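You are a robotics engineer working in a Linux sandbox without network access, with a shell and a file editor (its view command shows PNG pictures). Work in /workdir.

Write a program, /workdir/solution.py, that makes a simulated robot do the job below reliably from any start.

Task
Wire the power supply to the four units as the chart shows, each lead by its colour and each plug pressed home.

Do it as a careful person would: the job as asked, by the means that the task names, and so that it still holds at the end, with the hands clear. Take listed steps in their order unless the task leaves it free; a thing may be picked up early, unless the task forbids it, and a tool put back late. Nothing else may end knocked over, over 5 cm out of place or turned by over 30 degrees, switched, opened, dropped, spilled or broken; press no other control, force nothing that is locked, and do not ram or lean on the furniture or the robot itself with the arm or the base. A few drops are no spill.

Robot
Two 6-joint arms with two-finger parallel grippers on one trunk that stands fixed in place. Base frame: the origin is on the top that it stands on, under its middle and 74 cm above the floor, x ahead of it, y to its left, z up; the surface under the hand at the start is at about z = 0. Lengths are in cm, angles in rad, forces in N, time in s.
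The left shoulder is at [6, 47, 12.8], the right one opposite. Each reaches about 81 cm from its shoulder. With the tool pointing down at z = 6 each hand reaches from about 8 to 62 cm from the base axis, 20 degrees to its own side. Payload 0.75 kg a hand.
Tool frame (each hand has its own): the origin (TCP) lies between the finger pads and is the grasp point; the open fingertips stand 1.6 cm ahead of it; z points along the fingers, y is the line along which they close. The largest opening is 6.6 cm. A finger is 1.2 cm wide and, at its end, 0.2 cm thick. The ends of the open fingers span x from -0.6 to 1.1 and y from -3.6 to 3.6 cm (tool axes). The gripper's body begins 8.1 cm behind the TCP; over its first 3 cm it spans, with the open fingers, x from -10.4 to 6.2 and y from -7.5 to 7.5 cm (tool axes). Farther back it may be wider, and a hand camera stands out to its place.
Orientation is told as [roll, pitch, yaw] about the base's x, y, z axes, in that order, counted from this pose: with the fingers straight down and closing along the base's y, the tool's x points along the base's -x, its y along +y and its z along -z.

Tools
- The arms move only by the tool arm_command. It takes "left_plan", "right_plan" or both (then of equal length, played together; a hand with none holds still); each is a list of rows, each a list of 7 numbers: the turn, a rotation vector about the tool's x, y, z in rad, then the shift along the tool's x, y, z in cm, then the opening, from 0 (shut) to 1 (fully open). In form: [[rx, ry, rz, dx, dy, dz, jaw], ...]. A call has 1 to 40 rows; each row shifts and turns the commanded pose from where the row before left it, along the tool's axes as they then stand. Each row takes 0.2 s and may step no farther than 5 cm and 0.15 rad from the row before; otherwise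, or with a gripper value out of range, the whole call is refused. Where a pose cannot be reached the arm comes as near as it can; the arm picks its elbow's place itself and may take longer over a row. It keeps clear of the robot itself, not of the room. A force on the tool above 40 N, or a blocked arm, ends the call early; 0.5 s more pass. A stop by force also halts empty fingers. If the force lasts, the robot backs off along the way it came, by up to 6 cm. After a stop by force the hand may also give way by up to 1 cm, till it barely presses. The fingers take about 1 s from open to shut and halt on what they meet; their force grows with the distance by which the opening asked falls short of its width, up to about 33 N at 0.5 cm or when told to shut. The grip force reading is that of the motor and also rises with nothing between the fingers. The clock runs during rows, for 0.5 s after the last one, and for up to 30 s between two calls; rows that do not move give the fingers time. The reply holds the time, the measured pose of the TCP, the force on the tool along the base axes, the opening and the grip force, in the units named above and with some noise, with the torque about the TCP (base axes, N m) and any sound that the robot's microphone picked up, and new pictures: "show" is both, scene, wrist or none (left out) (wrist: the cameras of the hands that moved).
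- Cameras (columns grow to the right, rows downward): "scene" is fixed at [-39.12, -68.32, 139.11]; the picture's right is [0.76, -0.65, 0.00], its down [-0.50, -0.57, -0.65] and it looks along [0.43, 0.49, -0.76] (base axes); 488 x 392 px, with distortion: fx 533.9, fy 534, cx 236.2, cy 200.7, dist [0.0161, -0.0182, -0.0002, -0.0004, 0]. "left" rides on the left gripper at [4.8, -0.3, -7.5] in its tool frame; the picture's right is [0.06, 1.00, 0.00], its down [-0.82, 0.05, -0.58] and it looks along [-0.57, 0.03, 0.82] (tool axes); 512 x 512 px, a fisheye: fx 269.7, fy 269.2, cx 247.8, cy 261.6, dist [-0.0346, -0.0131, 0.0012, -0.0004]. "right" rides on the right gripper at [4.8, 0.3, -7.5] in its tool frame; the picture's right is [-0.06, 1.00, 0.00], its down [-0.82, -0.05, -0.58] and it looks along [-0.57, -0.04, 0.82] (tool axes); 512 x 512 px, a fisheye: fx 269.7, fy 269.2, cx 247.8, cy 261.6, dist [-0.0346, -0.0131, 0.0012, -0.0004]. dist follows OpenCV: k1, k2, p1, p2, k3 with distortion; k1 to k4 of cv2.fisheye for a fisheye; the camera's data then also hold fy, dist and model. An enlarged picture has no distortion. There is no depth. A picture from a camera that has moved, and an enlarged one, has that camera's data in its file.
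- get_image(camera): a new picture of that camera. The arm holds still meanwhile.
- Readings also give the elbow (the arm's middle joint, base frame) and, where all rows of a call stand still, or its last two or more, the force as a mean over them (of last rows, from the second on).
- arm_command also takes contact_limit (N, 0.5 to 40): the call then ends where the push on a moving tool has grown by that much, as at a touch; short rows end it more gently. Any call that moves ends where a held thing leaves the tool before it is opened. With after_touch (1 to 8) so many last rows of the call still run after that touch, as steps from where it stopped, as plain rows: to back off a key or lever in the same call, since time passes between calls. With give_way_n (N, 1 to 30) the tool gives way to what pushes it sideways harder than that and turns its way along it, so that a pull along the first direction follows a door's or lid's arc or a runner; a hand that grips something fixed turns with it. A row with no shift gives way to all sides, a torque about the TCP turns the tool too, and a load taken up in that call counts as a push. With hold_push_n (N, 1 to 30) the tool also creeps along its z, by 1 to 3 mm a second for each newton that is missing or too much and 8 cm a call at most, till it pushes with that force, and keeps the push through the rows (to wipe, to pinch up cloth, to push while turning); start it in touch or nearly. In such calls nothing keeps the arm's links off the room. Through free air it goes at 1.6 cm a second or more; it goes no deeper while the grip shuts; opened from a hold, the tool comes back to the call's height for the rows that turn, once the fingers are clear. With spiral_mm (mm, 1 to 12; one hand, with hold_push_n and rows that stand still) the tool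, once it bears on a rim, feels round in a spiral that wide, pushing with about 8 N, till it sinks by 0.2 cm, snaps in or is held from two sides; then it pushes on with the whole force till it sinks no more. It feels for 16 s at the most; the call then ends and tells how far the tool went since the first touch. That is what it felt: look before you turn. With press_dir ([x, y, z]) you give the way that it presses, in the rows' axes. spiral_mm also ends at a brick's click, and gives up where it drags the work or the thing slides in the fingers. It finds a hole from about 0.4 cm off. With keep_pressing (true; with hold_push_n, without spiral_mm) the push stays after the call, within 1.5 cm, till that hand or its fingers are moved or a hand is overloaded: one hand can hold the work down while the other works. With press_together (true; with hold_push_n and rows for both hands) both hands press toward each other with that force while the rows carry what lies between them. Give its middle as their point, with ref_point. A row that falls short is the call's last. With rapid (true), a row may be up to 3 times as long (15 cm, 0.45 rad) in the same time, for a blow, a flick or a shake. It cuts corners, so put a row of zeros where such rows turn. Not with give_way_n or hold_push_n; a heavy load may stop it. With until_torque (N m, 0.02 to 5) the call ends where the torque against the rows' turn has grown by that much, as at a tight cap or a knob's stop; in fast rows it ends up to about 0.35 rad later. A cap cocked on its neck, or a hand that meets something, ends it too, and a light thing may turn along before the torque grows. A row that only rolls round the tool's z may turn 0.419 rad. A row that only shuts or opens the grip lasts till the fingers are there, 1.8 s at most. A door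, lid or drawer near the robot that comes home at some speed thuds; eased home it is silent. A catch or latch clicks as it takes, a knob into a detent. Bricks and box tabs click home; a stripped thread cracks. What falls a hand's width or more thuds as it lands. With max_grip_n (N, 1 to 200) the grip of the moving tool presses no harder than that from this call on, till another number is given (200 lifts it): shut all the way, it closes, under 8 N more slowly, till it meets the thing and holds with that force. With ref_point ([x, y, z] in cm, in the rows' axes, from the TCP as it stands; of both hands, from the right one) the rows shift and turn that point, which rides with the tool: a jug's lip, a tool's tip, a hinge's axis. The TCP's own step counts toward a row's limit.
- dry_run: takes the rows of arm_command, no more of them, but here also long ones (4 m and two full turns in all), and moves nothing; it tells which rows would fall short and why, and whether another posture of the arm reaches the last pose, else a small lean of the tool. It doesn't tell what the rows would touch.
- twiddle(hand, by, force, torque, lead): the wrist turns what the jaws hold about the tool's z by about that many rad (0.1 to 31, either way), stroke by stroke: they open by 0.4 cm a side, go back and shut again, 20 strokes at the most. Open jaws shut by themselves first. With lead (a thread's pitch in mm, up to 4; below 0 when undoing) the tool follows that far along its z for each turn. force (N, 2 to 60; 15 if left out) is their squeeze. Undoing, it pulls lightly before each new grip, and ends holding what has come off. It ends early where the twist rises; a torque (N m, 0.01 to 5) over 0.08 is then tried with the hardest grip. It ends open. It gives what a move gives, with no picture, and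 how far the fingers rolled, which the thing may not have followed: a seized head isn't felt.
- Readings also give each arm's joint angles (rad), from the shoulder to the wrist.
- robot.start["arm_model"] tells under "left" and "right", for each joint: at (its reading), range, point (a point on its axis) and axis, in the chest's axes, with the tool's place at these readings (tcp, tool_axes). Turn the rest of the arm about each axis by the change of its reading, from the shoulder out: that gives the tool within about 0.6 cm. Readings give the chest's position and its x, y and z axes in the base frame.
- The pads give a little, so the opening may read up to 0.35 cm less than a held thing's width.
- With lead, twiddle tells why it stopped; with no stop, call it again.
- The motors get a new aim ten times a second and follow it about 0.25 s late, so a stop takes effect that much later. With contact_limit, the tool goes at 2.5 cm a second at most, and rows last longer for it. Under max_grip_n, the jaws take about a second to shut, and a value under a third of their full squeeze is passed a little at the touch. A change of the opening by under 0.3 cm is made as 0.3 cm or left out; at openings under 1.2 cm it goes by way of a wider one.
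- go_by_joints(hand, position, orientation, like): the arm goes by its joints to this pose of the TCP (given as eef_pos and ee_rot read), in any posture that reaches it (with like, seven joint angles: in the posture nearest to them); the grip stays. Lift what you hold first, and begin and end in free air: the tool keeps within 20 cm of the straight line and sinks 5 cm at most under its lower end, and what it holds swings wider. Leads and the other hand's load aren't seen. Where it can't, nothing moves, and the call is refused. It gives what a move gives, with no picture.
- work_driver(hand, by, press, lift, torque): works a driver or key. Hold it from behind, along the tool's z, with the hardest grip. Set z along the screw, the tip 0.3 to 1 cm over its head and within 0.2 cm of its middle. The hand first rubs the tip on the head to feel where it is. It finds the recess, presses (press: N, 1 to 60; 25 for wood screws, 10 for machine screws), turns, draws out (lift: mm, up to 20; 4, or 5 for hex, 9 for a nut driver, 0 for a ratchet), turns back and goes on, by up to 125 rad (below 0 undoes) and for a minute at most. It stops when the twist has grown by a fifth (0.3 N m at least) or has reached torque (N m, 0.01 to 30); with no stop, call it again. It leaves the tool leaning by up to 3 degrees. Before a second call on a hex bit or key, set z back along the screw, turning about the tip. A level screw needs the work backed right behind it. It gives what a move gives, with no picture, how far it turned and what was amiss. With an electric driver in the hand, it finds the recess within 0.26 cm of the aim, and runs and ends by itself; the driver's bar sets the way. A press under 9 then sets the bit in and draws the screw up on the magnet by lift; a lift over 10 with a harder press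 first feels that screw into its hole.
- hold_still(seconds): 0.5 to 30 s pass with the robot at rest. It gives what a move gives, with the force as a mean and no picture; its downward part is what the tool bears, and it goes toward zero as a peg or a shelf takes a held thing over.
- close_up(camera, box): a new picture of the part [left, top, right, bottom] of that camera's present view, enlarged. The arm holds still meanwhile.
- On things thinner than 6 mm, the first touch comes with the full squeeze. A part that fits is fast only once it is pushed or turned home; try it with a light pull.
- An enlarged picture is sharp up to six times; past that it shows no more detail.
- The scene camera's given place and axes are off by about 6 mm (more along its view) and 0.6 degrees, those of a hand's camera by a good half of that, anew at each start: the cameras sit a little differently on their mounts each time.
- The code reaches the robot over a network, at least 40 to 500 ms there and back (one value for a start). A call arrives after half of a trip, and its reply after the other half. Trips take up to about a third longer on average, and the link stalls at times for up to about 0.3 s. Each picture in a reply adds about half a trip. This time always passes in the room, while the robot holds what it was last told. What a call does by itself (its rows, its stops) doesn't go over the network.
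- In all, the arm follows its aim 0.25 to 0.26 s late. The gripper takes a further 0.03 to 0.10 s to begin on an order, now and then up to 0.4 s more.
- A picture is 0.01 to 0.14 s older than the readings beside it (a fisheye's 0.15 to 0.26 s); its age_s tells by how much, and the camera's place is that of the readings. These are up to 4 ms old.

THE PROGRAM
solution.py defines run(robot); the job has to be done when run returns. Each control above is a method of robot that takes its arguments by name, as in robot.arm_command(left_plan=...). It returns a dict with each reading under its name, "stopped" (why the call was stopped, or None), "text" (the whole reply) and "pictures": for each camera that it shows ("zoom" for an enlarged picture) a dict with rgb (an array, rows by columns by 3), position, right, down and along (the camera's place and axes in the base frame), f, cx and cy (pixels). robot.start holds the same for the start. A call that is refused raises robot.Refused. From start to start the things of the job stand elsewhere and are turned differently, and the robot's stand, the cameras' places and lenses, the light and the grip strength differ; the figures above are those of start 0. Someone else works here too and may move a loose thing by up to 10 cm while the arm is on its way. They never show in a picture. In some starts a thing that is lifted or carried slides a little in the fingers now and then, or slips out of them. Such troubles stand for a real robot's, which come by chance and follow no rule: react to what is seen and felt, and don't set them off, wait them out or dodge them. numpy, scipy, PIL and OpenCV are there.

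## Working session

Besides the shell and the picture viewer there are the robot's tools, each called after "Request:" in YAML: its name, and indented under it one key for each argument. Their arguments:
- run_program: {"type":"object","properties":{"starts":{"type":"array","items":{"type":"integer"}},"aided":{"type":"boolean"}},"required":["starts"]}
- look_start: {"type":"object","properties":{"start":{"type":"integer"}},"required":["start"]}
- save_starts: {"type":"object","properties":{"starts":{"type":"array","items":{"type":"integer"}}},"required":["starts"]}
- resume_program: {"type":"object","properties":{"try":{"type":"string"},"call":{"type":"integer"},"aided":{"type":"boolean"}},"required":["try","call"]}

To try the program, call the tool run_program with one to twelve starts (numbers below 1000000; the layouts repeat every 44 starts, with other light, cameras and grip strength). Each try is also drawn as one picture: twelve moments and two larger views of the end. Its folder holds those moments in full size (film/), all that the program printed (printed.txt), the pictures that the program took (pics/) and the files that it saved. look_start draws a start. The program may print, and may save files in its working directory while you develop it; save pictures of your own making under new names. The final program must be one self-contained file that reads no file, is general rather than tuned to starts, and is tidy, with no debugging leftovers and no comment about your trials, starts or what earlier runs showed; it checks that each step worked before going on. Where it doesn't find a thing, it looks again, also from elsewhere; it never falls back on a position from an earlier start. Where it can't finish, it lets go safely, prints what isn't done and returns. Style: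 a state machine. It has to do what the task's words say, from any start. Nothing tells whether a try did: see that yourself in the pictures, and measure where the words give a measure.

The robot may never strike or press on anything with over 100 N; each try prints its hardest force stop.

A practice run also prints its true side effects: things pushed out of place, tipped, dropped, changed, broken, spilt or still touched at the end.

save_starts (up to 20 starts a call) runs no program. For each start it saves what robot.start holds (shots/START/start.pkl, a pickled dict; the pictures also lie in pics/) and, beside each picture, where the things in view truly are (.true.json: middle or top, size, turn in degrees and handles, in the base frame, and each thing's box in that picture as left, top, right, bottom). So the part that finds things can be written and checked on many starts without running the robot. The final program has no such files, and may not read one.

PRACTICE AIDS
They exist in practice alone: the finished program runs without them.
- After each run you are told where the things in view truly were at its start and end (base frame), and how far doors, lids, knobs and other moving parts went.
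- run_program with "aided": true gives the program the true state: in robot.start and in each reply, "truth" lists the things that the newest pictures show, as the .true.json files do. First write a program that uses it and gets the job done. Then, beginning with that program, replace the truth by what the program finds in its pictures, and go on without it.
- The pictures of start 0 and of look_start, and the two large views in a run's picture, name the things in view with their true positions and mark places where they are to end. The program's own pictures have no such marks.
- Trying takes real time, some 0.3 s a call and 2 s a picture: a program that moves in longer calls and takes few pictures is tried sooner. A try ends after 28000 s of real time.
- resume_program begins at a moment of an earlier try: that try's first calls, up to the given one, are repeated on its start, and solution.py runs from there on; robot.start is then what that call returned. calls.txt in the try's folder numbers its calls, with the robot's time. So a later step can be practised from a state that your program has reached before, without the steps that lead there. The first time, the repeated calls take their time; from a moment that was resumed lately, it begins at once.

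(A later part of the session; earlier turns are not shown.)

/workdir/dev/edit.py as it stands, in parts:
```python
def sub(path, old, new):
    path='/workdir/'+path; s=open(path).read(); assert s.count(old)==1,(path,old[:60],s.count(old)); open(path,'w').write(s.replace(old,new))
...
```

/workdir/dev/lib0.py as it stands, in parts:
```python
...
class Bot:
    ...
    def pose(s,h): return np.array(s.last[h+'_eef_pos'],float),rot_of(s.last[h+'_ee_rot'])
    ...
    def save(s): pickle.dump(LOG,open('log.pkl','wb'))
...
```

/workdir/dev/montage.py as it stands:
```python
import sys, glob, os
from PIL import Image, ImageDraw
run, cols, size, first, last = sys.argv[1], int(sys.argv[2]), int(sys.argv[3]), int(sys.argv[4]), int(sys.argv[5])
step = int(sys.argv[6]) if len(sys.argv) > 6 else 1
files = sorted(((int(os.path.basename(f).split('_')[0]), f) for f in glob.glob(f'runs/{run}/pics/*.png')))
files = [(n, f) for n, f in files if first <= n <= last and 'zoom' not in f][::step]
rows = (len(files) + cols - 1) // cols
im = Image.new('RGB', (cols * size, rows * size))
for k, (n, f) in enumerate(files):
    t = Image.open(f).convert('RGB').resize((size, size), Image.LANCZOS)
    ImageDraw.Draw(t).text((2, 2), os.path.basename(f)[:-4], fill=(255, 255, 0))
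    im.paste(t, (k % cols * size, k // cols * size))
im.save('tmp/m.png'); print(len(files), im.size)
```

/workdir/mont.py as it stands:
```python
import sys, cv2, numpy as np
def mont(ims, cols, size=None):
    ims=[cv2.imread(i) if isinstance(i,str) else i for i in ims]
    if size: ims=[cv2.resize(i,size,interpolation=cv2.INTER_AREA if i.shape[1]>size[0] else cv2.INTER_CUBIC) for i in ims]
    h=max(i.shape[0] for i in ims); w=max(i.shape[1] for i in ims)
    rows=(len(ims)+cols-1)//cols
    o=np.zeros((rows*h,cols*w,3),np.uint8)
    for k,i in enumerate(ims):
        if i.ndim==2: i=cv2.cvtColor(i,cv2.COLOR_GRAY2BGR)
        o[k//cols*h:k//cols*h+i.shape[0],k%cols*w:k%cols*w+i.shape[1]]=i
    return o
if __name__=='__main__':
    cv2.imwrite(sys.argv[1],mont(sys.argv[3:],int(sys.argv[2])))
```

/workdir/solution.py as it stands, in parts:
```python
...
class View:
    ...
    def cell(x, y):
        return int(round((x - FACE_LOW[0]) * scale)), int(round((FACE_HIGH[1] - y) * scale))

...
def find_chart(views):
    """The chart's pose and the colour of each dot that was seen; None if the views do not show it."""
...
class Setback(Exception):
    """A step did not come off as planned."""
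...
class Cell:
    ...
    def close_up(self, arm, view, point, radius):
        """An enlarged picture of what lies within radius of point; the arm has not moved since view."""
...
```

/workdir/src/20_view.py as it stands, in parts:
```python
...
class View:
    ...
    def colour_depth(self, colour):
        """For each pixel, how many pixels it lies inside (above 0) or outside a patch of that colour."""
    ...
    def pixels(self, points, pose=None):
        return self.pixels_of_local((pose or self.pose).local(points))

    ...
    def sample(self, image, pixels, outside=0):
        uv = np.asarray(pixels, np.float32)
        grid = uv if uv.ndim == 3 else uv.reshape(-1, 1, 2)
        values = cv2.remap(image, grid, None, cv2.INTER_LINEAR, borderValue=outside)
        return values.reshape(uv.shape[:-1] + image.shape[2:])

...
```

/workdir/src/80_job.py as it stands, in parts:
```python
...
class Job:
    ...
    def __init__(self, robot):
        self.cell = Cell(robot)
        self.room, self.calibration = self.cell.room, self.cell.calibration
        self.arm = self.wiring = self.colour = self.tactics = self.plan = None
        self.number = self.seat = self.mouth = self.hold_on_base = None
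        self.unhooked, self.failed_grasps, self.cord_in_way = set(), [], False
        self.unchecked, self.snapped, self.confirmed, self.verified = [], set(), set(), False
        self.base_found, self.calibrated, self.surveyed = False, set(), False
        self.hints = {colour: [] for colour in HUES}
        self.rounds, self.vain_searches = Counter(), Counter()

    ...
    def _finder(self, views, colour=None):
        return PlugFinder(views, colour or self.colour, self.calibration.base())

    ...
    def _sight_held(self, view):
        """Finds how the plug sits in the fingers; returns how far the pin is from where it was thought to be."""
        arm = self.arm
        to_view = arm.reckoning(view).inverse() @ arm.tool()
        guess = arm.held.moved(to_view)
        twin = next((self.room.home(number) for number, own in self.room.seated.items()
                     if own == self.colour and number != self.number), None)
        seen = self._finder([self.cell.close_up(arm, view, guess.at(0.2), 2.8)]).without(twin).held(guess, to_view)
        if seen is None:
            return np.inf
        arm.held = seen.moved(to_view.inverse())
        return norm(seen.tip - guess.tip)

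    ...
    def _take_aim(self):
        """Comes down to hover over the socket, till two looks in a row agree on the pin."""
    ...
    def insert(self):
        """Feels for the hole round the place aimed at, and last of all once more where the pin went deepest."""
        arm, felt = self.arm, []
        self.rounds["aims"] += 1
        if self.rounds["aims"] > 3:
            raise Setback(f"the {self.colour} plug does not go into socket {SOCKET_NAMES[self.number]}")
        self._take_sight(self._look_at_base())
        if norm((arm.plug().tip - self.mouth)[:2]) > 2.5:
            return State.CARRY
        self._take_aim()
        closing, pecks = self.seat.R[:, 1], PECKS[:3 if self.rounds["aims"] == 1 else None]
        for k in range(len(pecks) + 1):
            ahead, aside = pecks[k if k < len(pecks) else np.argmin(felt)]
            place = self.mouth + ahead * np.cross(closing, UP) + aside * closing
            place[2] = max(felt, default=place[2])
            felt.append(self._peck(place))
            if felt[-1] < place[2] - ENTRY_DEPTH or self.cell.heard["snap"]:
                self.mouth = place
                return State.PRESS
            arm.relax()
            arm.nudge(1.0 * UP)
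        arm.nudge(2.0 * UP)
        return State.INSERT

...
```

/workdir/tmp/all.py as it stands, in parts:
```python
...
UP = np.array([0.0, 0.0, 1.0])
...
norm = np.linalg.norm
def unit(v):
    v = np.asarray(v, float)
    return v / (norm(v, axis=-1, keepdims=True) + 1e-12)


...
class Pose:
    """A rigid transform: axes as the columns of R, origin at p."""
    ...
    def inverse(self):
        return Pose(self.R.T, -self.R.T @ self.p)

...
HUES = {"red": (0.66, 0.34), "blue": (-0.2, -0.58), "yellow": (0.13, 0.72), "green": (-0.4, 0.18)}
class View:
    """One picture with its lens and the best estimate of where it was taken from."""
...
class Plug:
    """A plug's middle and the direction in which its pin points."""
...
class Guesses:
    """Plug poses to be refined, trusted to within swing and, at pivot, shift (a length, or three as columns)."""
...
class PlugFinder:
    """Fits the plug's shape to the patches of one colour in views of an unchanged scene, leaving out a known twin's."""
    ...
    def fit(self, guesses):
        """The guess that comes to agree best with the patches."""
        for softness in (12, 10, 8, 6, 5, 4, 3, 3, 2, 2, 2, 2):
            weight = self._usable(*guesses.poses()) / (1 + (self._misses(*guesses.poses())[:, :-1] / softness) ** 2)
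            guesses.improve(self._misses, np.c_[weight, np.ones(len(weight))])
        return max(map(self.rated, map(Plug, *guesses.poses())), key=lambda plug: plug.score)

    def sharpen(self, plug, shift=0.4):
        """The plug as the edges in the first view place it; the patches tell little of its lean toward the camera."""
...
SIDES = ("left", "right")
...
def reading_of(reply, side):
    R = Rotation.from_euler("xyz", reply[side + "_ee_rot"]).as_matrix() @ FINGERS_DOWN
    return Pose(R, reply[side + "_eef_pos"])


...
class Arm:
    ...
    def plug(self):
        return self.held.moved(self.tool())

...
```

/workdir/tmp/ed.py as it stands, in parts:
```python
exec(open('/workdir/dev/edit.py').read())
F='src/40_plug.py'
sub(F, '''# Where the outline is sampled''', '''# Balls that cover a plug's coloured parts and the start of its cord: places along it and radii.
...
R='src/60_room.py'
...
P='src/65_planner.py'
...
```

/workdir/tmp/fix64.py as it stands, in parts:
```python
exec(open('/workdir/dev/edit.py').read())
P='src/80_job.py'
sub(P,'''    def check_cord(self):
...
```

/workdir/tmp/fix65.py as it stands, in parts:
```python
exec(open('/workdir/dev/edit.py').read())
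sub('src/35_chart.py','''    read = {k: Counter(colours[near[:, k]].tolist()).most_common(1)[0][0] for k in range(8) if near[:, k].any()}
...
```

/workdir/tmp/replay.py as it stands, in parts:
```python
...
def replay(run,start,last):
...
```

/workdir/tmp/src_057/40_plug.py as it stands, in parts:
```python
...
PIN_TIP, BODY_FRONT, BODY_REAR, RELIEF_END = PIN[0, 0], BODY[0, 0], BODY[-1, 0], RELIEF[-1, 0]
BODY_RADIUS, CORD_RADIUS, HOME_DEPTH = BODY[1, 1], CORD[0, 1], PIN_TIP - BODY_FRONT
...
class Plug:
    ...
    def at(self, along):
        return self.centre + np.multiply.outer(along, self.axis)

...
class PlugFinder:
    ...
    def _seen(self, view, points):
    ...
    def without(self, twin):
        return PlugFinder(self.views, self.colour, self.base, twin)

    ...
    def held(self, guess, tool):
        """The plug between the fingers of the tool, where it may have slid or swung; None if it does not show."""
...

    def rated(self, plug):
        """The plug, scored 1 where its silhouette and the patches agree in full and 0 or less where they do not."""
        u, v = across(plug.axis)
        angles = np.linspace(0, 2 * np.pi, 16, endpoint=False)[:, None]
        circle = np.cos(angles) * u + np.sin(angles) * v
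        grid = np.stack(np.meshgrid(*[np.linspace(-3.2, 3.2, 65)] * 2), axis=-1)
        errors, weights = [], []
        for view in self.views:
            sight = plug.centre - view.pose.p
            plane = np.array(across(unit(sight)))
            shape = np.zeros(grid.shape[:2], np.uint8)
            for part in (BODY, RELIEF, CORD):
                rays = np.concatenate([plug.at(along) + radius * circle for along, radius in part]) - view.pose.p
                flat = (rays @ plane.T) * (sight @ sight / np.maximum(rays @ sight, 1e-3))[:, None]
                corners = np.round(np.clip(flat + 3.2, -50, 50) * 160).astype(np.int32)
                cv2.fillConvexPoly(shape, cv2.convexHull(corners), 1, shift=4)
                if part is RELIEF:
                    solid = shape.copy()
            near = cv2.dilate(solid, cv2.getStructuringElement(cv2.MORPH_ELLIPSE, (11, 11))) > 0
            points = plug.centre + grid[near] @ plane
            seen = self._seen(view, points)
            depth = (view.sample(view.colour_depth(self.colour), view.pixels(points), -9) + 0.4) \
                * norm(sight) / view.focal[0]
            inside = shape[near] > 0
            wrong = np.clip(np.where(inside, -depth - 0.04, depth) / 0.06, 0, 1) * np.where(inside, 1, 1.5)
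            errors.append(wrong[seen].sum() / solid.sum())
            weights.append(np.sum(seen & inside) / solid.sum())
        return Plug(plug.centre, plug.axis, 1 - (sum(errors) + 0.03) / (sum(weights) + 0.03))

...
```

View /workdir/tmp/m.png

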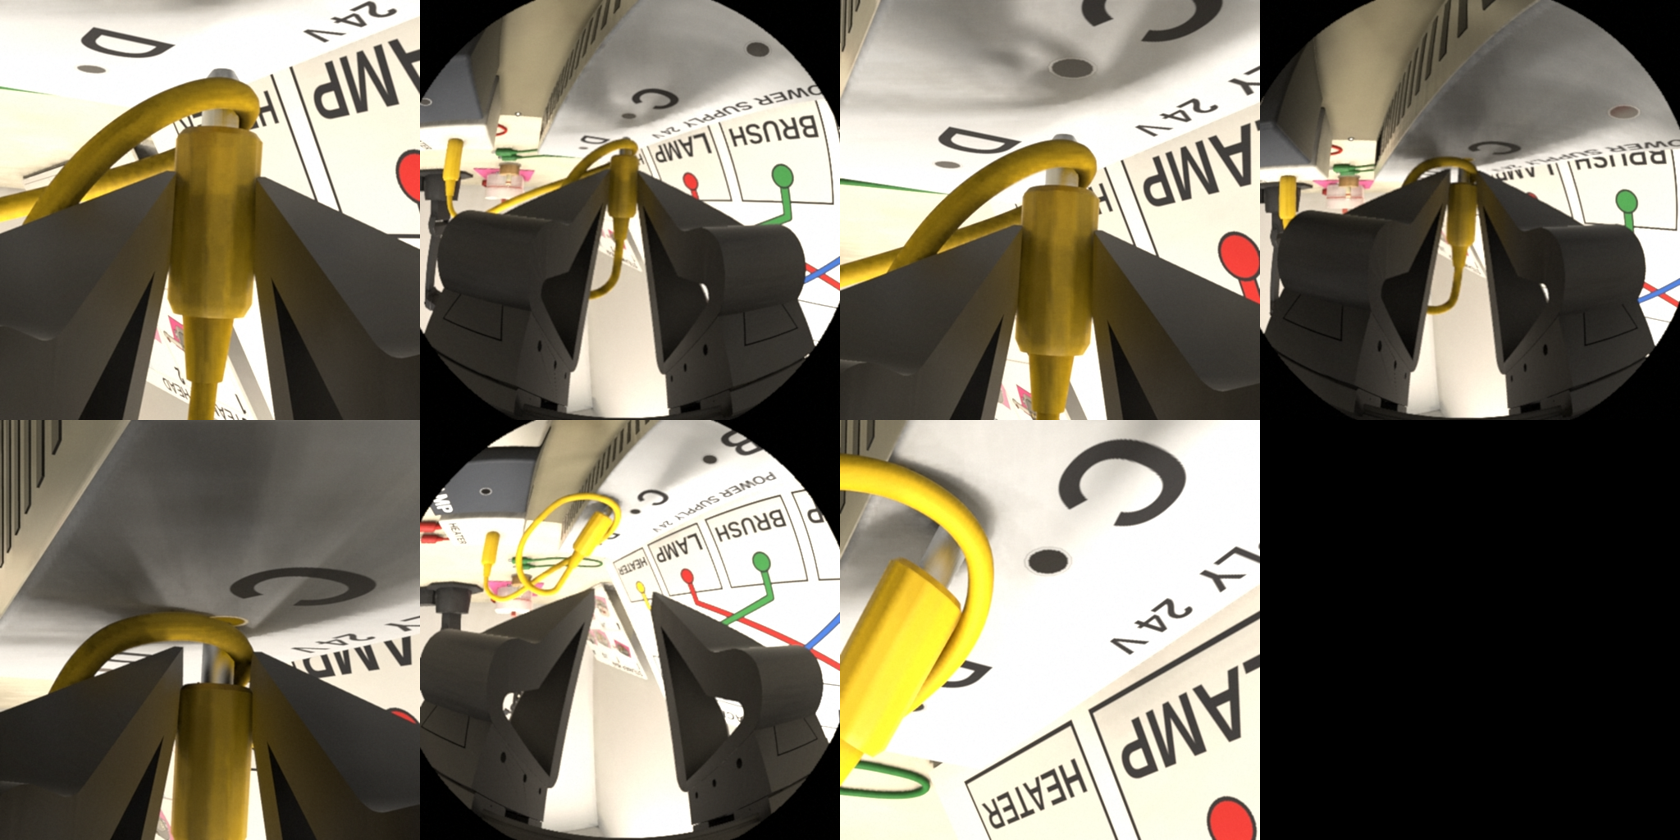

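```bash
cd /workdir && cat > tmp/fix66.py <<'EOF'
exec(open('/workdir/dev/edit.py').read())
sub('src/40_plug.py','''    def rated(self, plug):
''','''    def over_pin(self, plug):
        """The radius of what the first view shows in the lead's colour across the plug's pin; 0 if the pin is bare."""
        view, pin = self.views[0], plug.at(np.linspace(BODY_FRONT + 0.35, PIN_TIP, 8))
        depth = view.sample(view.colour_depth(self.colour), view.pixels(pin), -9) * self.without(plug)._seen(view, pin)
        return max(0.0, depth.max()) * norm(plug.tip - view.pose.p) / view.focal[0]

    def rated(self, plug):
''')
EOF
python tmp/fix66.py; sed -n 1,64p src/20_view.py; grep -n "def close_up" -A16 src/75_cell.py; grep -n "def _hand_view" -A8 src/75_cell.py; cat runs/065_start2052/pics/252_zoom.json; grep -n "def resting_place" -A32 src/67_tactics.py
```

```text
# ---------------------------------------------------------------- pictures

# Corners of one finger: x, distance from its pad's plane, z (tool axes).
FINGER_HULL = np.array([(-0.6, -0.03, 1.65), (0.8, -0.03, 1.65), (0.8, 0.2, 1.65), (-0.6, 0.2, 1.65),
                        (2.35, 0.45, -4.3), (2.4, 2.55, -4.3), (-2.8, 0.45, -4.6), (2.2, 2.9, -5.0),
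                        (-2.0, 0.7, -7.2), (1.8, 0.7, -7.2), (1.8, 2.9, -7.2)])

# Each lead's colour as (red minus green, yellow minus blue) once the light's tint is taken out.
HUES = {"red": (0.66, 0.34), "blue": (-0.2, -0.58), "yellow": (0.13, 0.72), "green": (-0.4, 0.18)}


class View:
    """One picture with its lens and the best estimate of where it was taken from."""

    def __init__(self, picture, mount=None, opening=0.0, light=None):
        self.rgb = np.ascontiguousarray(picture["rgb"], np.uint8)
        self.size = np.array(self.rgb.shape[1::-1])
        self.focal = np.array([picture["f"], picture.get("fy", picture["f"])], float)
        self.centre = np.array([picture["cx"], picture["cy"]], float)
        self.fisheye = picture.get("model") == "fisheye"
        self.dist = np.array(picture.get("dist", np.zeros(4)), float)
        axes = np.column_stack([picture["right"], picture["down"], picture["along"]])
        self.pose = Pose(Rotation.from_matrix(axes).as_matrix(), picture["position"])
        self.free = np.ones(self.rgb.shape[:2], np.uint8)
        if self.fisheye:
            rows, cols = np.indices(self.free.shape)
            self.free[np.hypot(cols - self.centre[0], rows - self.centre[1]) > 1.02 * self.focal[0]] = 0
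        if mount is not None:
            self._mask_gripper(mount, opening)
        self.light = self._light() if light is None else light
        self.marks = 0
        self._outlines = {}

    def _light(self):
        """The colour of the picture's bright parts."""
        value = self.rgb.max(axis=2)
        white = np.percentile(value, 90)
        bright = self.rgb[value >= 0.5 * white] + 1.0
        return np.median(bright / bright.mean(axis=1, keepdims=True), axis=0) * (white + 1)

    def colour_depth(self, colour):
        """For each pixel, how many pixels it lies inside (above 0) or outside a patch of that colour."""
        if colour not in self._outlines:
            tinted = cv2.GaussianBlur(self.rgb.astype(np.float32), (0, 0), 0.6 if self.fisheye else 1.0) / self.light
            r, g, b = np.moveaxis(tinted / (tinted.max(axis=2, keepdims=True) + 0.05), 2, 0)
            hue = complex(*HUES[colour])
            ratio = ((r - g) + 1j * ((r + g) / 2 - b)) / hue
            share = ratio.real - 2 * np.maximum(np.abs(ratio.imag) - 0.16, 0)
            share = cv2.resize(share.astype(np.float32), None, fx=2, fy=2)
            inside = (share > 0.52).astype(np.uint8)
            inside = cv2.morphologyEx(inside, cv2.MORPH_OPEN, np.ones((3, 3), np.uint8))
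            holes = ndimage.label(inside == 0)[0]
            inside[(np.bincount(holes.ravel()) < 60)[holes]] = 1
            depth = np.where(inside, cv2.distanceTransform(inside, cv2.DIST_L2, 5) - 0.5,
                             0.5 - np.minimum(cv2.distanceTransform(1 - inside, cv2.DIST_L2, 5), 400))
            self._outlines[colour] = cv2.resize(depth / 2, tuple(self.size), interpolation=cv2.INTER_AREA)
        return self._outlines[colour]

    def uncovered(self, colour, pixels, margin=None):
        """Whether the pixels are clear of the leads of the other colours, which may hide this one."""
        margin = (0 if self.fisheye else 3) if margin is None else margin
        return np.all([self.sample(self.colour_depth(other), pixels, -999) < -margin
89:    def close_up(self, arm, view, point, radius):
90-        """An enlarged picture of what lies within radius of point; the arm has not moved since view."""
91-        half = np.clip(view.focal[0] * radius / norm(point - view.pose.p), 42, 110)
92-        middle = np.clip(view.pixels(point), half, view.size - 1 - half)
93-        box = [int(value) for value in (*(middle - half), *(middle + half))]
94-        zoom = self._hand_view(arm, self.call("close_up", camera=arm.side, box=box)["pictures"]["zoom"], view.light)
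95-        zoom.pose, zoom.marks = view.pose, view.marks
96-        return zoom
97-
98-    def viewpoints(self, arm, target, distance, **options):
99-        return arm.planner.viewpoints(arm.tool(), target, distance, self.calibration.mount(arm.side), **options)
100-
101-    def visit(self, arm, viewpoints):
102-        """Looks from the cheapest of the viewpoints that the arm has a free way to; None if there is none."""
103-        for _, pose in sorted(viewpoints, key=by_cost)[:4]:
104-            way = arm.way_to(pose, FULL_OPENING)
105-            if way is not None:
26:    def _hand_view(self, arm, picture, light=None):
27-        mount = self.calibration.mount(arm.side)
28-        view = View(picture, mount, arm.opening(), light)
29-        view.pose = arm.tool() @ mount
30-        return view
31-
32-    def first_picture(self, arm):
33-        return self._hand_view(arm, self.robot.start["pictures"][arm.side])
34-
{"position": [38.38, 17.71, 8.42], "right": [0.9544, 0.2965, 0.0331], "down": [-0.0326, -0.0066, 0.9994], "along": [0.2966, -0.955, 0.0034], "f": 703.5, "cx": 263.5, "cy": 422.3, "age_s": 0.184}187:    def resting_place(self, side, plug, angle, overhang=0.0, pivoting=False):
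188-        """The cost of the best spot for a plug that is grasped at that angle, so far behind it, and the plug there."""
189-        places, headings, costs, sequel = self._spots(plug)
190-        planner = Planner(self.cleared, self.kinematics[side])
191-        if pivoting:
192-            sequel = self._onward_costs(self.cleared, side, places, headings, PIVOT_ANGLE) + RELAY_COST \
193-                + planner.lying_costs(places, headings, LOWEST_ANGLE)
194-        costs = costs + sequel + planner.lying_costs(places - overhang * level(headings), headings, angle)
195-        for number in set(self.sockets) - set(self.open):
196-            costs[norm((places - self.room.socket(number))[:, :2], axis=1) > TETHER + 1.5 - 0.33 * overhang] = np.inf
197-        if not np.isfinite(costs).any():
198-            return np.inf, None
199-        k = np.argmin(costs)
200-        return costs[k], Plug(places[k] + BODY_RADIUS * UP, level(headings[k]))
201-
202-    def pivoting_plans(self):
203-        """Plans for a second plug that is turned in the fingers, against the table, and then seated."""
204-        plans, plugs = [], self.room.loose[self.colour] if len(self.open) == 1 else []
205-        for side, plug, grasp in self._grasps(plugs, CARRYING_ANGLES[CARRYING_ANGLES > SEATING_ANGLES[-1]]):
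206-            cost, spot = self.resting_place(side, plug, grasp.angle, pivoting=True)
207-            plans += [] if spot is None else [Plan(grasp.cost + cost, side, plug, grasp, self.open[0], spot)]
208-        return plans
209-
210-    def relay_plans(self):
211-        plans = []
212-        for side, plug, grasp in self._grasps(self.room.loose[self.colour], CARRYING_ANGLES):
213-            cost, spot = self.resting_place(side, plug, grasp.angle)
214-            plans += [] if spot is None else [Plan(grasp.cost + cost, side, plug, grasp, spot=spot)]
215-        return plans
216-
217-    def tugging_plans(self, plug, run, usable):
218-        """Plans for moving the plug by its cord, which runs so from it and may be taken at the usable points."""
219-        plans = []
```

```bash
cd /workdir && cat > tmp/wound.py <<'EOF'
exec(open('/workdir/dev/load.py').read())
import os
from PIL import Image
from multiprocessing import Pool
cv2.setNumThreads(1)
st=pickle.load(open('/workdir/shots/2052/start.pkl','rb'))
M={s:reading_of(st,s).inverse()@View(st['pictures'][s]).pose for s in SIDES}
def pic(f):
    p=json.load(open(f[:-4]+'.json')); p=p.get('camera',p); p['rgb']=np.array(Image.open(f).convert('RGB')); return p
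def one(f):
    n=int(os.path.basename(f).split('_')[0]); d=os.path.dirname(f)
    for s in SIDES:
        g=f'{d}/{n-1:03d}_{s}.png'
        if os.path.exists(g): break
    else: return None
    p=json.load(open(f[:-4]+'.json'))
    pose=Pose(Rotation.from_matrix(np.column_stack([p['right'],p['down'],p['along']])).as_matrix(),p['position'])
    tool=pose@M[s].inverse()
    if not 6<tool.p[2]<16: return None
    p=pic(f); h,w=p['rgb'].shape[:2]
    ray=unit(pose.R@[(w/2-p['cx'])/p['f'],(h/2-p['cy'])/p['f'],1]); t=tool(1.1*UP)-pose.p
    c=pose.p+ray*(ray@t)
    if norm(np.cross(ray,t))>1.0 or w/2/p['f']*norm(t)<2.2: return None
    light=View(dict(st['pictures'][s],**pic(g))).light
    v=View(p,M[s],1.2,light)
    col=max(HUES,key=lambda k:v.colour_depth(k)[h//2,w//2])
    F=PlugFinder([v],col,Pose(p=[200,0,0]))
    ax=-UP+tool.R[:,1]*(UP@tool.R[:,1])
    seen=F.fit(Guesses([Plug(c+0.2*UP,ax)],0.5,0.15))
    a=F.over_pin(seen); b=a
    if a>0.03 and seen.score>0.7: b=F.over_pin(F.sharpen(seen))
    return f,col,seen.score,a,b,tool.p[2]
fs=sorted(glob.glob('/workdir/runs/06[35]_*/pics/*_zoom.png'),reverse=True)
t0=time.time(); R=[]
with Pool(2) as P:
    for k,r in enumerate(P.imap(one,fs,4)):
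        if r: R.append(r)
        if time.time()-t0>110: break
print(k,len(fs),len(R),sum(r[2]>0.78 for r in R))
pickle.dump(R,open('/workdir/tmp/wound.pkl','wb'))
top=sorted([r for r in R if r[2]>0.7],key=lambda r:-r[4])[:18]
for r in top: print(r[0][14:],r[1],np.round(r[2:],2))
im=Image.new('RGB',(6*260,3*260))
for k,r in enumerate(top): im.paste(Image.open(r[0]).resize((260,260)),(k%6*260,k//6*260))
im.save('/workdir/tmp/m.png')
EOF
OMP_NUM_THREADS=1 OPENBLAS_NUM_THREADS=1 timeout 200 python tmp/wound.py
```

```text
936 937 312 302
065_start2052/pics/248_zoom.png yellow [0.72 0.24 0.24 8.39]
065_start2052/pics/244_zoom.png yellow [0.73 0.22 0.24 9.8 ]
065_start2060/pics/557_zoom.png red [0.94 0.   0.   8.51]
065_start2060/pics/552_zoom.png red [0.95 0.   0.   9.95]
065_start2060/pics/474_zoom.png red [0.96 0.   0.   9.22]
065_start2060/pics/470_zoom.png red [ 0.96  0.    0.   10.8 ]
065_start2060/pics/428_zoom.png green [0.94 0.   0.   9.23]
065_start2060/pics/424_zoom.png green [ 0.95  0.    0.   10.86]
065_start2060/pics/363_zoom.png green [0.97 0.   0.   8.59]
065_start2060/pics/359_zoom.png green [ 0.97  0.    0.   10.02]
065_start2060/pics/306_zoom.png blue [0.96 0.   0.   8.55]
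065_start2060/pics/301_zoom.png blue [ 0.96  0.    0.   10.25]
065_start2060/pics/261_zoom.png blue [0.94 0.   0.   9.21]
065_start2060/pics/257_zoom.png blue [ 0.95  0.    0.   10.73]
065_start2060/pics/215_zoom.png yellow [0.95 0.   0.   8.74]
065_start2060/pics/210_zoom.png yellow [ 0.95  0.    0.   10.  ]
065_start2060/pics/158_zoom.png yellow [0.96 0.   0.   8.9 ]
065_start2060/pics/154_zoom.png yellow [ 0.95  0.    0.   10.14]
```

View /workdir/tmp/m.png

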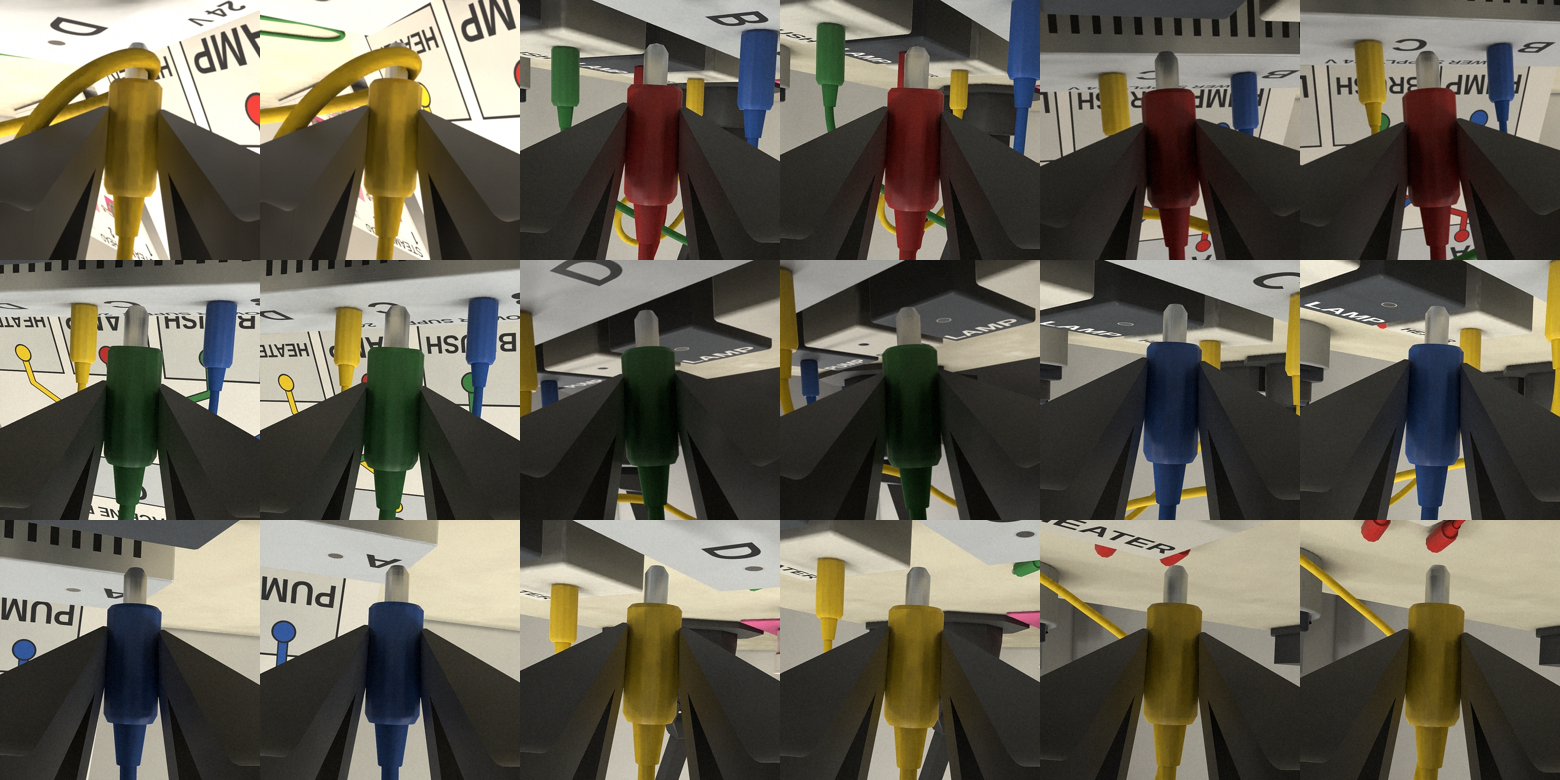

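```bash
cd /workdir && cat > tmp/fix67.py <<'EOF'
exec(open('/workdir/dev/edit.py').read())
sub('src/40_plug.py','''    def over_pin(self, plug):
        """The radius of what the first view shows in the lead's colour across the plug's pin; 0 if the pin is bare."""
        view, pin = self.views[0], plug.at(np.linspace(BODY_FRONT + 0.35, PIN_TIP, 8))
        depth = view.sample(view.colour_depth(self.colour), view.pixels(pin), -9) * self.without(plug)._seen(view, pin)
        return max(0.0, depth.max()) * norm(plug.tip - view.pose.p) / view.focal[0]
''','''    def entwined(self, guess):
        """Whether the first view shows the lead's own cord across the pin of the plug that is about there."""
        view, plug = self.views[0], self.fit(Guesses([guess], 0.5, 0.15))
        pin = plug.at(np.linspace(BODY_FRONT + 0.35, PIN_TIP, 8))
        depth = view.sample(view.colour_depth(self.colour), view.pixels(pin), -9) * self.without(plug)._seen(view, pin)
        return plug.score > 0.6 and depth.max() * norm(plug.tip - view.pose.p) / view.focal[0] > 0.7 * CORD_RADIUS
''')
P='src/80_job.py'
sub(P,'''        seen = self._finder([self.cell.close_up(arm, view, guess.at(0.2), 2.8)]).without(twin).held(guess, to_view)
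        if seen is None:
''','''        finder = self._finder([self.cell.close_up(arm, view, guess.at(0.2), 2.8)]).without(twin)
        seen = finder.held(guess, to_view)
        self.entwined = finder.entwined(seen or guess)
        if seen is None:
''')
sub(P,'''        self.unhooked, self.failed_grasps, self.cord_in_way = set(), [], False
''','''        self.unhooked, self.failed_grasps, self.cord_in_way, self.entwined = set(), [], False, False
''')
sub(P,'''        self._take_aim()
        closing''','''        self._take_aim()
        if self.entwined:
            raise Setback(f"the {self.colour} cord has wound itself round the pin")
        closing''')
EOF
python tmp/fix67.py; ./build.sh final; awk 'length>120' solution.py | wc -l
sed -i 's/a=F.over_pin(seen); b=a/a=float(F.entwined(seen)); b=a/; /if a>0.03 and/d; s/if r\[2\]>0.7\]/if r[2]>0.0]/; s/\[:18\]/[:6]/' tmp/wound.py
cat > tmp/chart_all.py <<'EOF'
__name__='x'
exec(open('/workdir/tmp/replay.py').read())
st=pickle.load(open('/workdir/shots/2052/start.pkl','rb'))
M=reading_of(st,'left').inverse()@View(st['pictures']['left']).pose
for d in sorted(glob.glob('/workdir/runs/06[35]_*')):
    fs=sorted(glob.glob(d+'/pics/0[0-5]?_*.png'))[3:]
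    L=[]
    for f in fs:
        if 'left' in f: L.append(f)
        elif L: break
    V=[]
    for f in L:
        p=dict(st['pictures']['left'],**json.load(open(f[:-4]+'.json'))); p['rgb']=np.array(Image.open(f).convert('RGB')); V.append(View(p,M,6.6))
    out=[]
    for k in (1,2):
        ch=find_chart(V[-k:]); out.append(ch and ''.join(ch[1].get(i,'-')[0] for i in range(8)))
    print(d[14:],len(L),out)
EOF
export OMP_NUM_THREADS=1 OPENBLAS_NUM_THREADS=1; timeout 60 python tmp/chart_all.py; timeout 200 python tmp/wound.py; python - <<'EOF'
from PIL import Image, ImageDraw
import glob,os
fs=[f for f in sorted(glob.glob('/workdir/runs/065_start2040/pics/*_zoom.png'))][-32:]
im=Image.new('RGB',(8*230,4*230))
for k,f in enumerate(fs):
    t=Image.open(f).convert('RGB').resize((230,230)); ImageDraw.Draw(t).text((2,2),os.path.basename(f)[:3],fill=(255,0,255)); im.paste(t,(k%8*230,k//8*230))
im.save('/workdir/tmp/m2.png')
EOF
```

```text
0
063_start1002 5 ['r-ygbgry', '-bygbgry']
063_start1007 4 ['rb--bgry', 'rb--bgry']
063_start1012 6 ['-by-bgry', '-bygbgry']
063_start1017 5 ['-by-bgry', 'rby-bgry']
063_start1022 5 ['--ygbgry', '-bygbgry']
063_start1025 5 ['--ygbgry', '--ygbgry']
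063_start1032 4 ['rby-bgry', 'rby-bgry']
063_start1043 5 [None, '-bygbgry']
063_start40 5 ['-by-bgry', 'rby-bgry']
063_start41 4 ['-by-bgry', '-by-bgry']
063_start42 4 ['-by-bgry', '-by-bgry']
063_start43 5 ['r-ygbgry', 'rbygbgry']
065_start2024 4 [None, None]
065_start2027 6 ['-by-bgry', '-bygbgry']
065_start2031 9 [None, None]
065_start2036 5 ['-by-bgry', 'rby-bgry']
065_start2040 5 [None, None]
065_start2045 4 ['-by-bgry', '-by-bgry']
065_start2049 4 ['rby-bgry', 'rby-bgry']
065_start2052 5 ['--ygbgry', '--ygbgry']
065_start2055 5 [None, '-bygbgry']
065_start2060 4 [None, None]
936 937 312 302
065_start2052/pics/248_zoom.png yellow [0.72 1.   1.   8.39]
065_start2052/pics/244_zoom.png yellow [0.73 1.   1.   9.8 ]
065_start2060/pics/557_zoom.png red [0.94 0.   0.   8.51]
065_start2060/pics/552_zoom.png red [0.95 0.   0.   9.95]
065_start2060/pics/474_zoom.png red [0.96 0.   0.   9.22]
065_start2060/pics/470_zoom.png red [ 0.96  0.    0.   10.8 ]
```

View /workdir/tmp/m2.png

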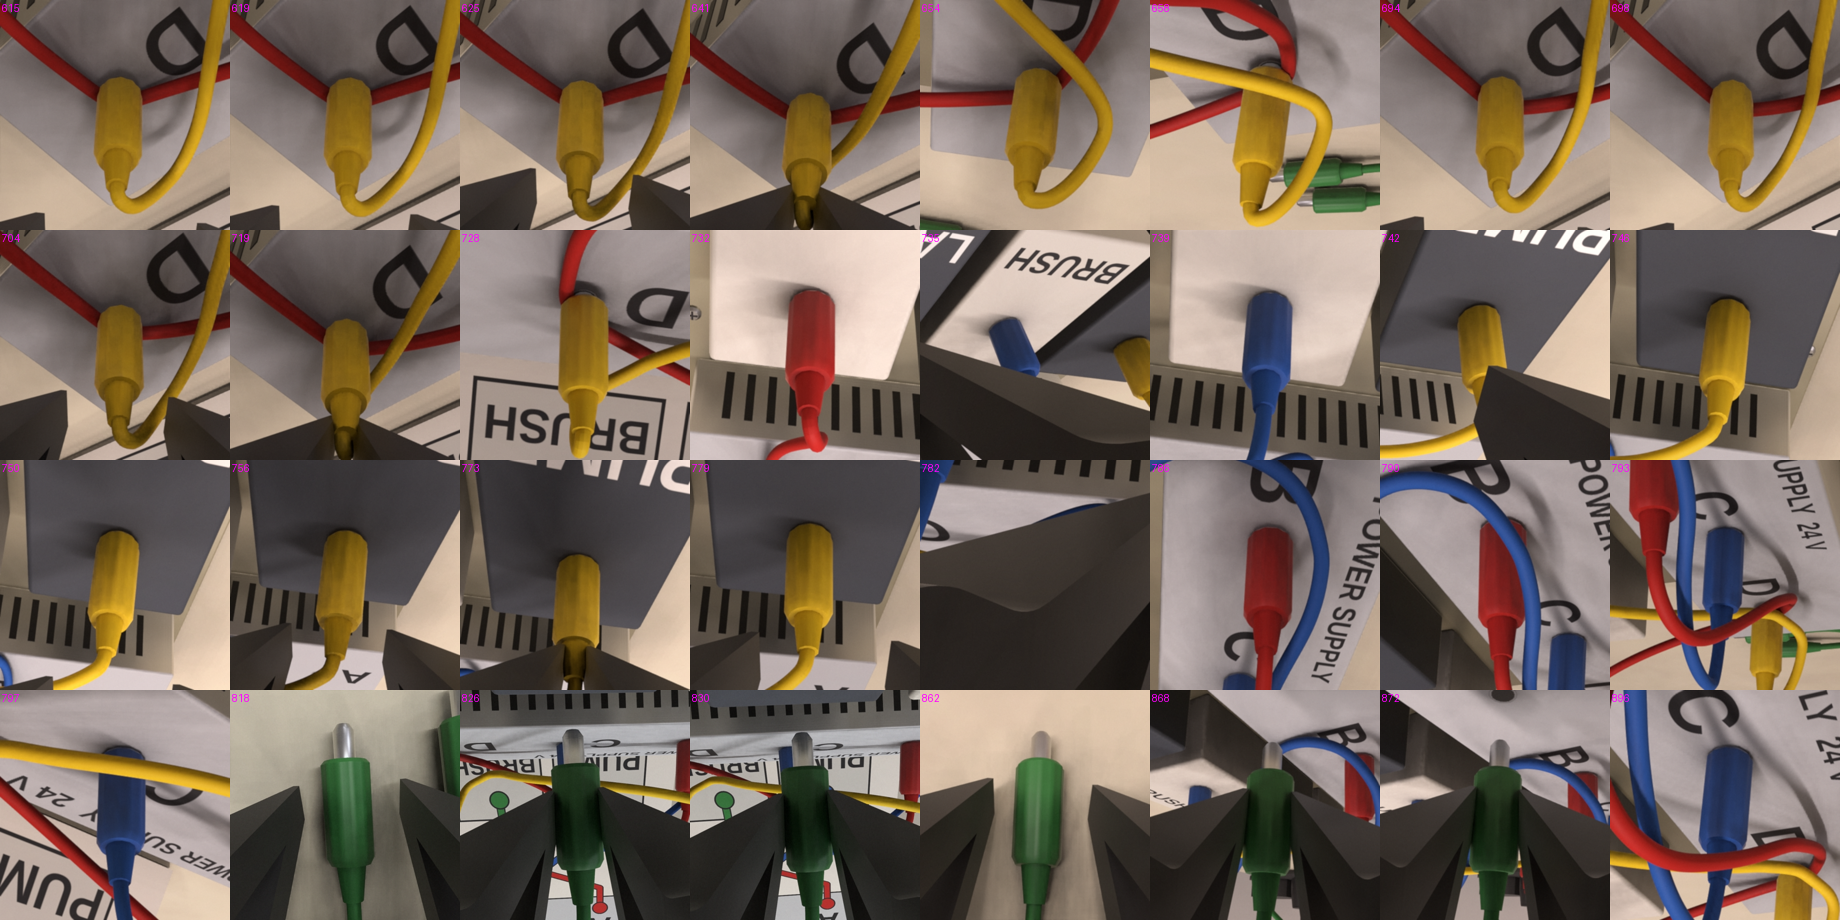

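Request:
save_starts:
  starts: [2024,2031,2060]

```text
shots/2024: start.pkl, pics/000_scene.true.json, pics/000_right.true.json, pics/000_left.true.json
shots/2031: start.pkl, pics/000_scene.true.json, pics/000_right.true.json, pics/000_left.true.json
shots/2060: start.pkl, pics/000_scene.true.json, pics/000_right.true.json, pics/000_left.true.json
```

```bash
cd /workdir && cmp <(cat src/*.py) solution.py && echo built && grep -c entwined solution.py && cat > tmp/rp4.py <<'EOF'
__name__='x'
exec(open('/workdir/tmp/replay.py').read())
for s in (2024,2031,2060):
    L=[]
    for f in sorted(glob.glob(f'/workdir/runs/065_start{s}/pics/0[0-5]?_*.png'))[3:]:
        if 'left' in f: L.append(int(os.path.basename(f)[:3]))
        elif L: break
    job,V=replay(f'065_start{s}',s,L[-1])
    out=[]
    for k in range(3,len(L)):
        ch=find_chart([V[i] for i in L[3:k+1]]); out.append(ch and ''.join(ch[1].get(i,'-')[0] for i in range(8)))
    print(s,L,out)
EOF
OMP_NUM_THREADS=1 timeout 150 python tmp/rp4.py; python dev/montage.py 065_start2031 5 330 20 56
```

```text
built
4
2024 [22, 26, 30, 34] ['-bygbgry']
2031 [26, 30, 34, 38, 42, 46, 50, 54, 58] ['rb--bgry', 'rby-bgry', 'rby-bgry', 'rby-bgry', 'rby-bgry', 'rby-bgry']
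2060 [23, 27, 31, 35] ['rby-bgry']
9 (1650, 660)
```

View /workdir/tmp/m.png

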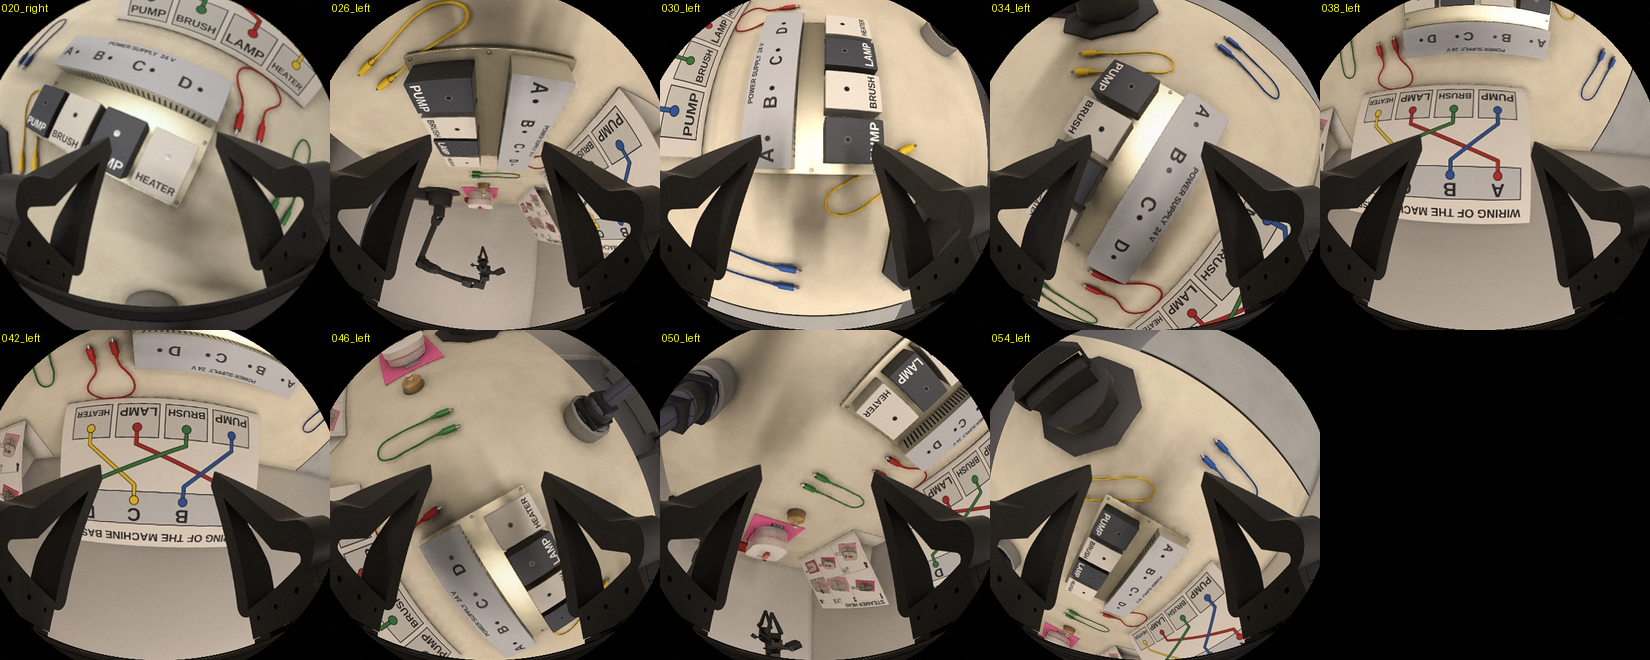

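```bash
cd /workdir && cp solution.py tmp/final_066.py && python -m pyflakes solution.py; python -c "print([(s,s%44) for s in (3052,3064,3037,3040,3044,3050,3054,3059,3063,3069)])"
```

```text
[(3052, 16), (3064, 28), (3037, 1), (3040, 4), (3044, 8), (3050, 14), (3054, 18), (3059, 23), (3063, 27), (3069, 33)]
python3.13: No module named pyflakes
```

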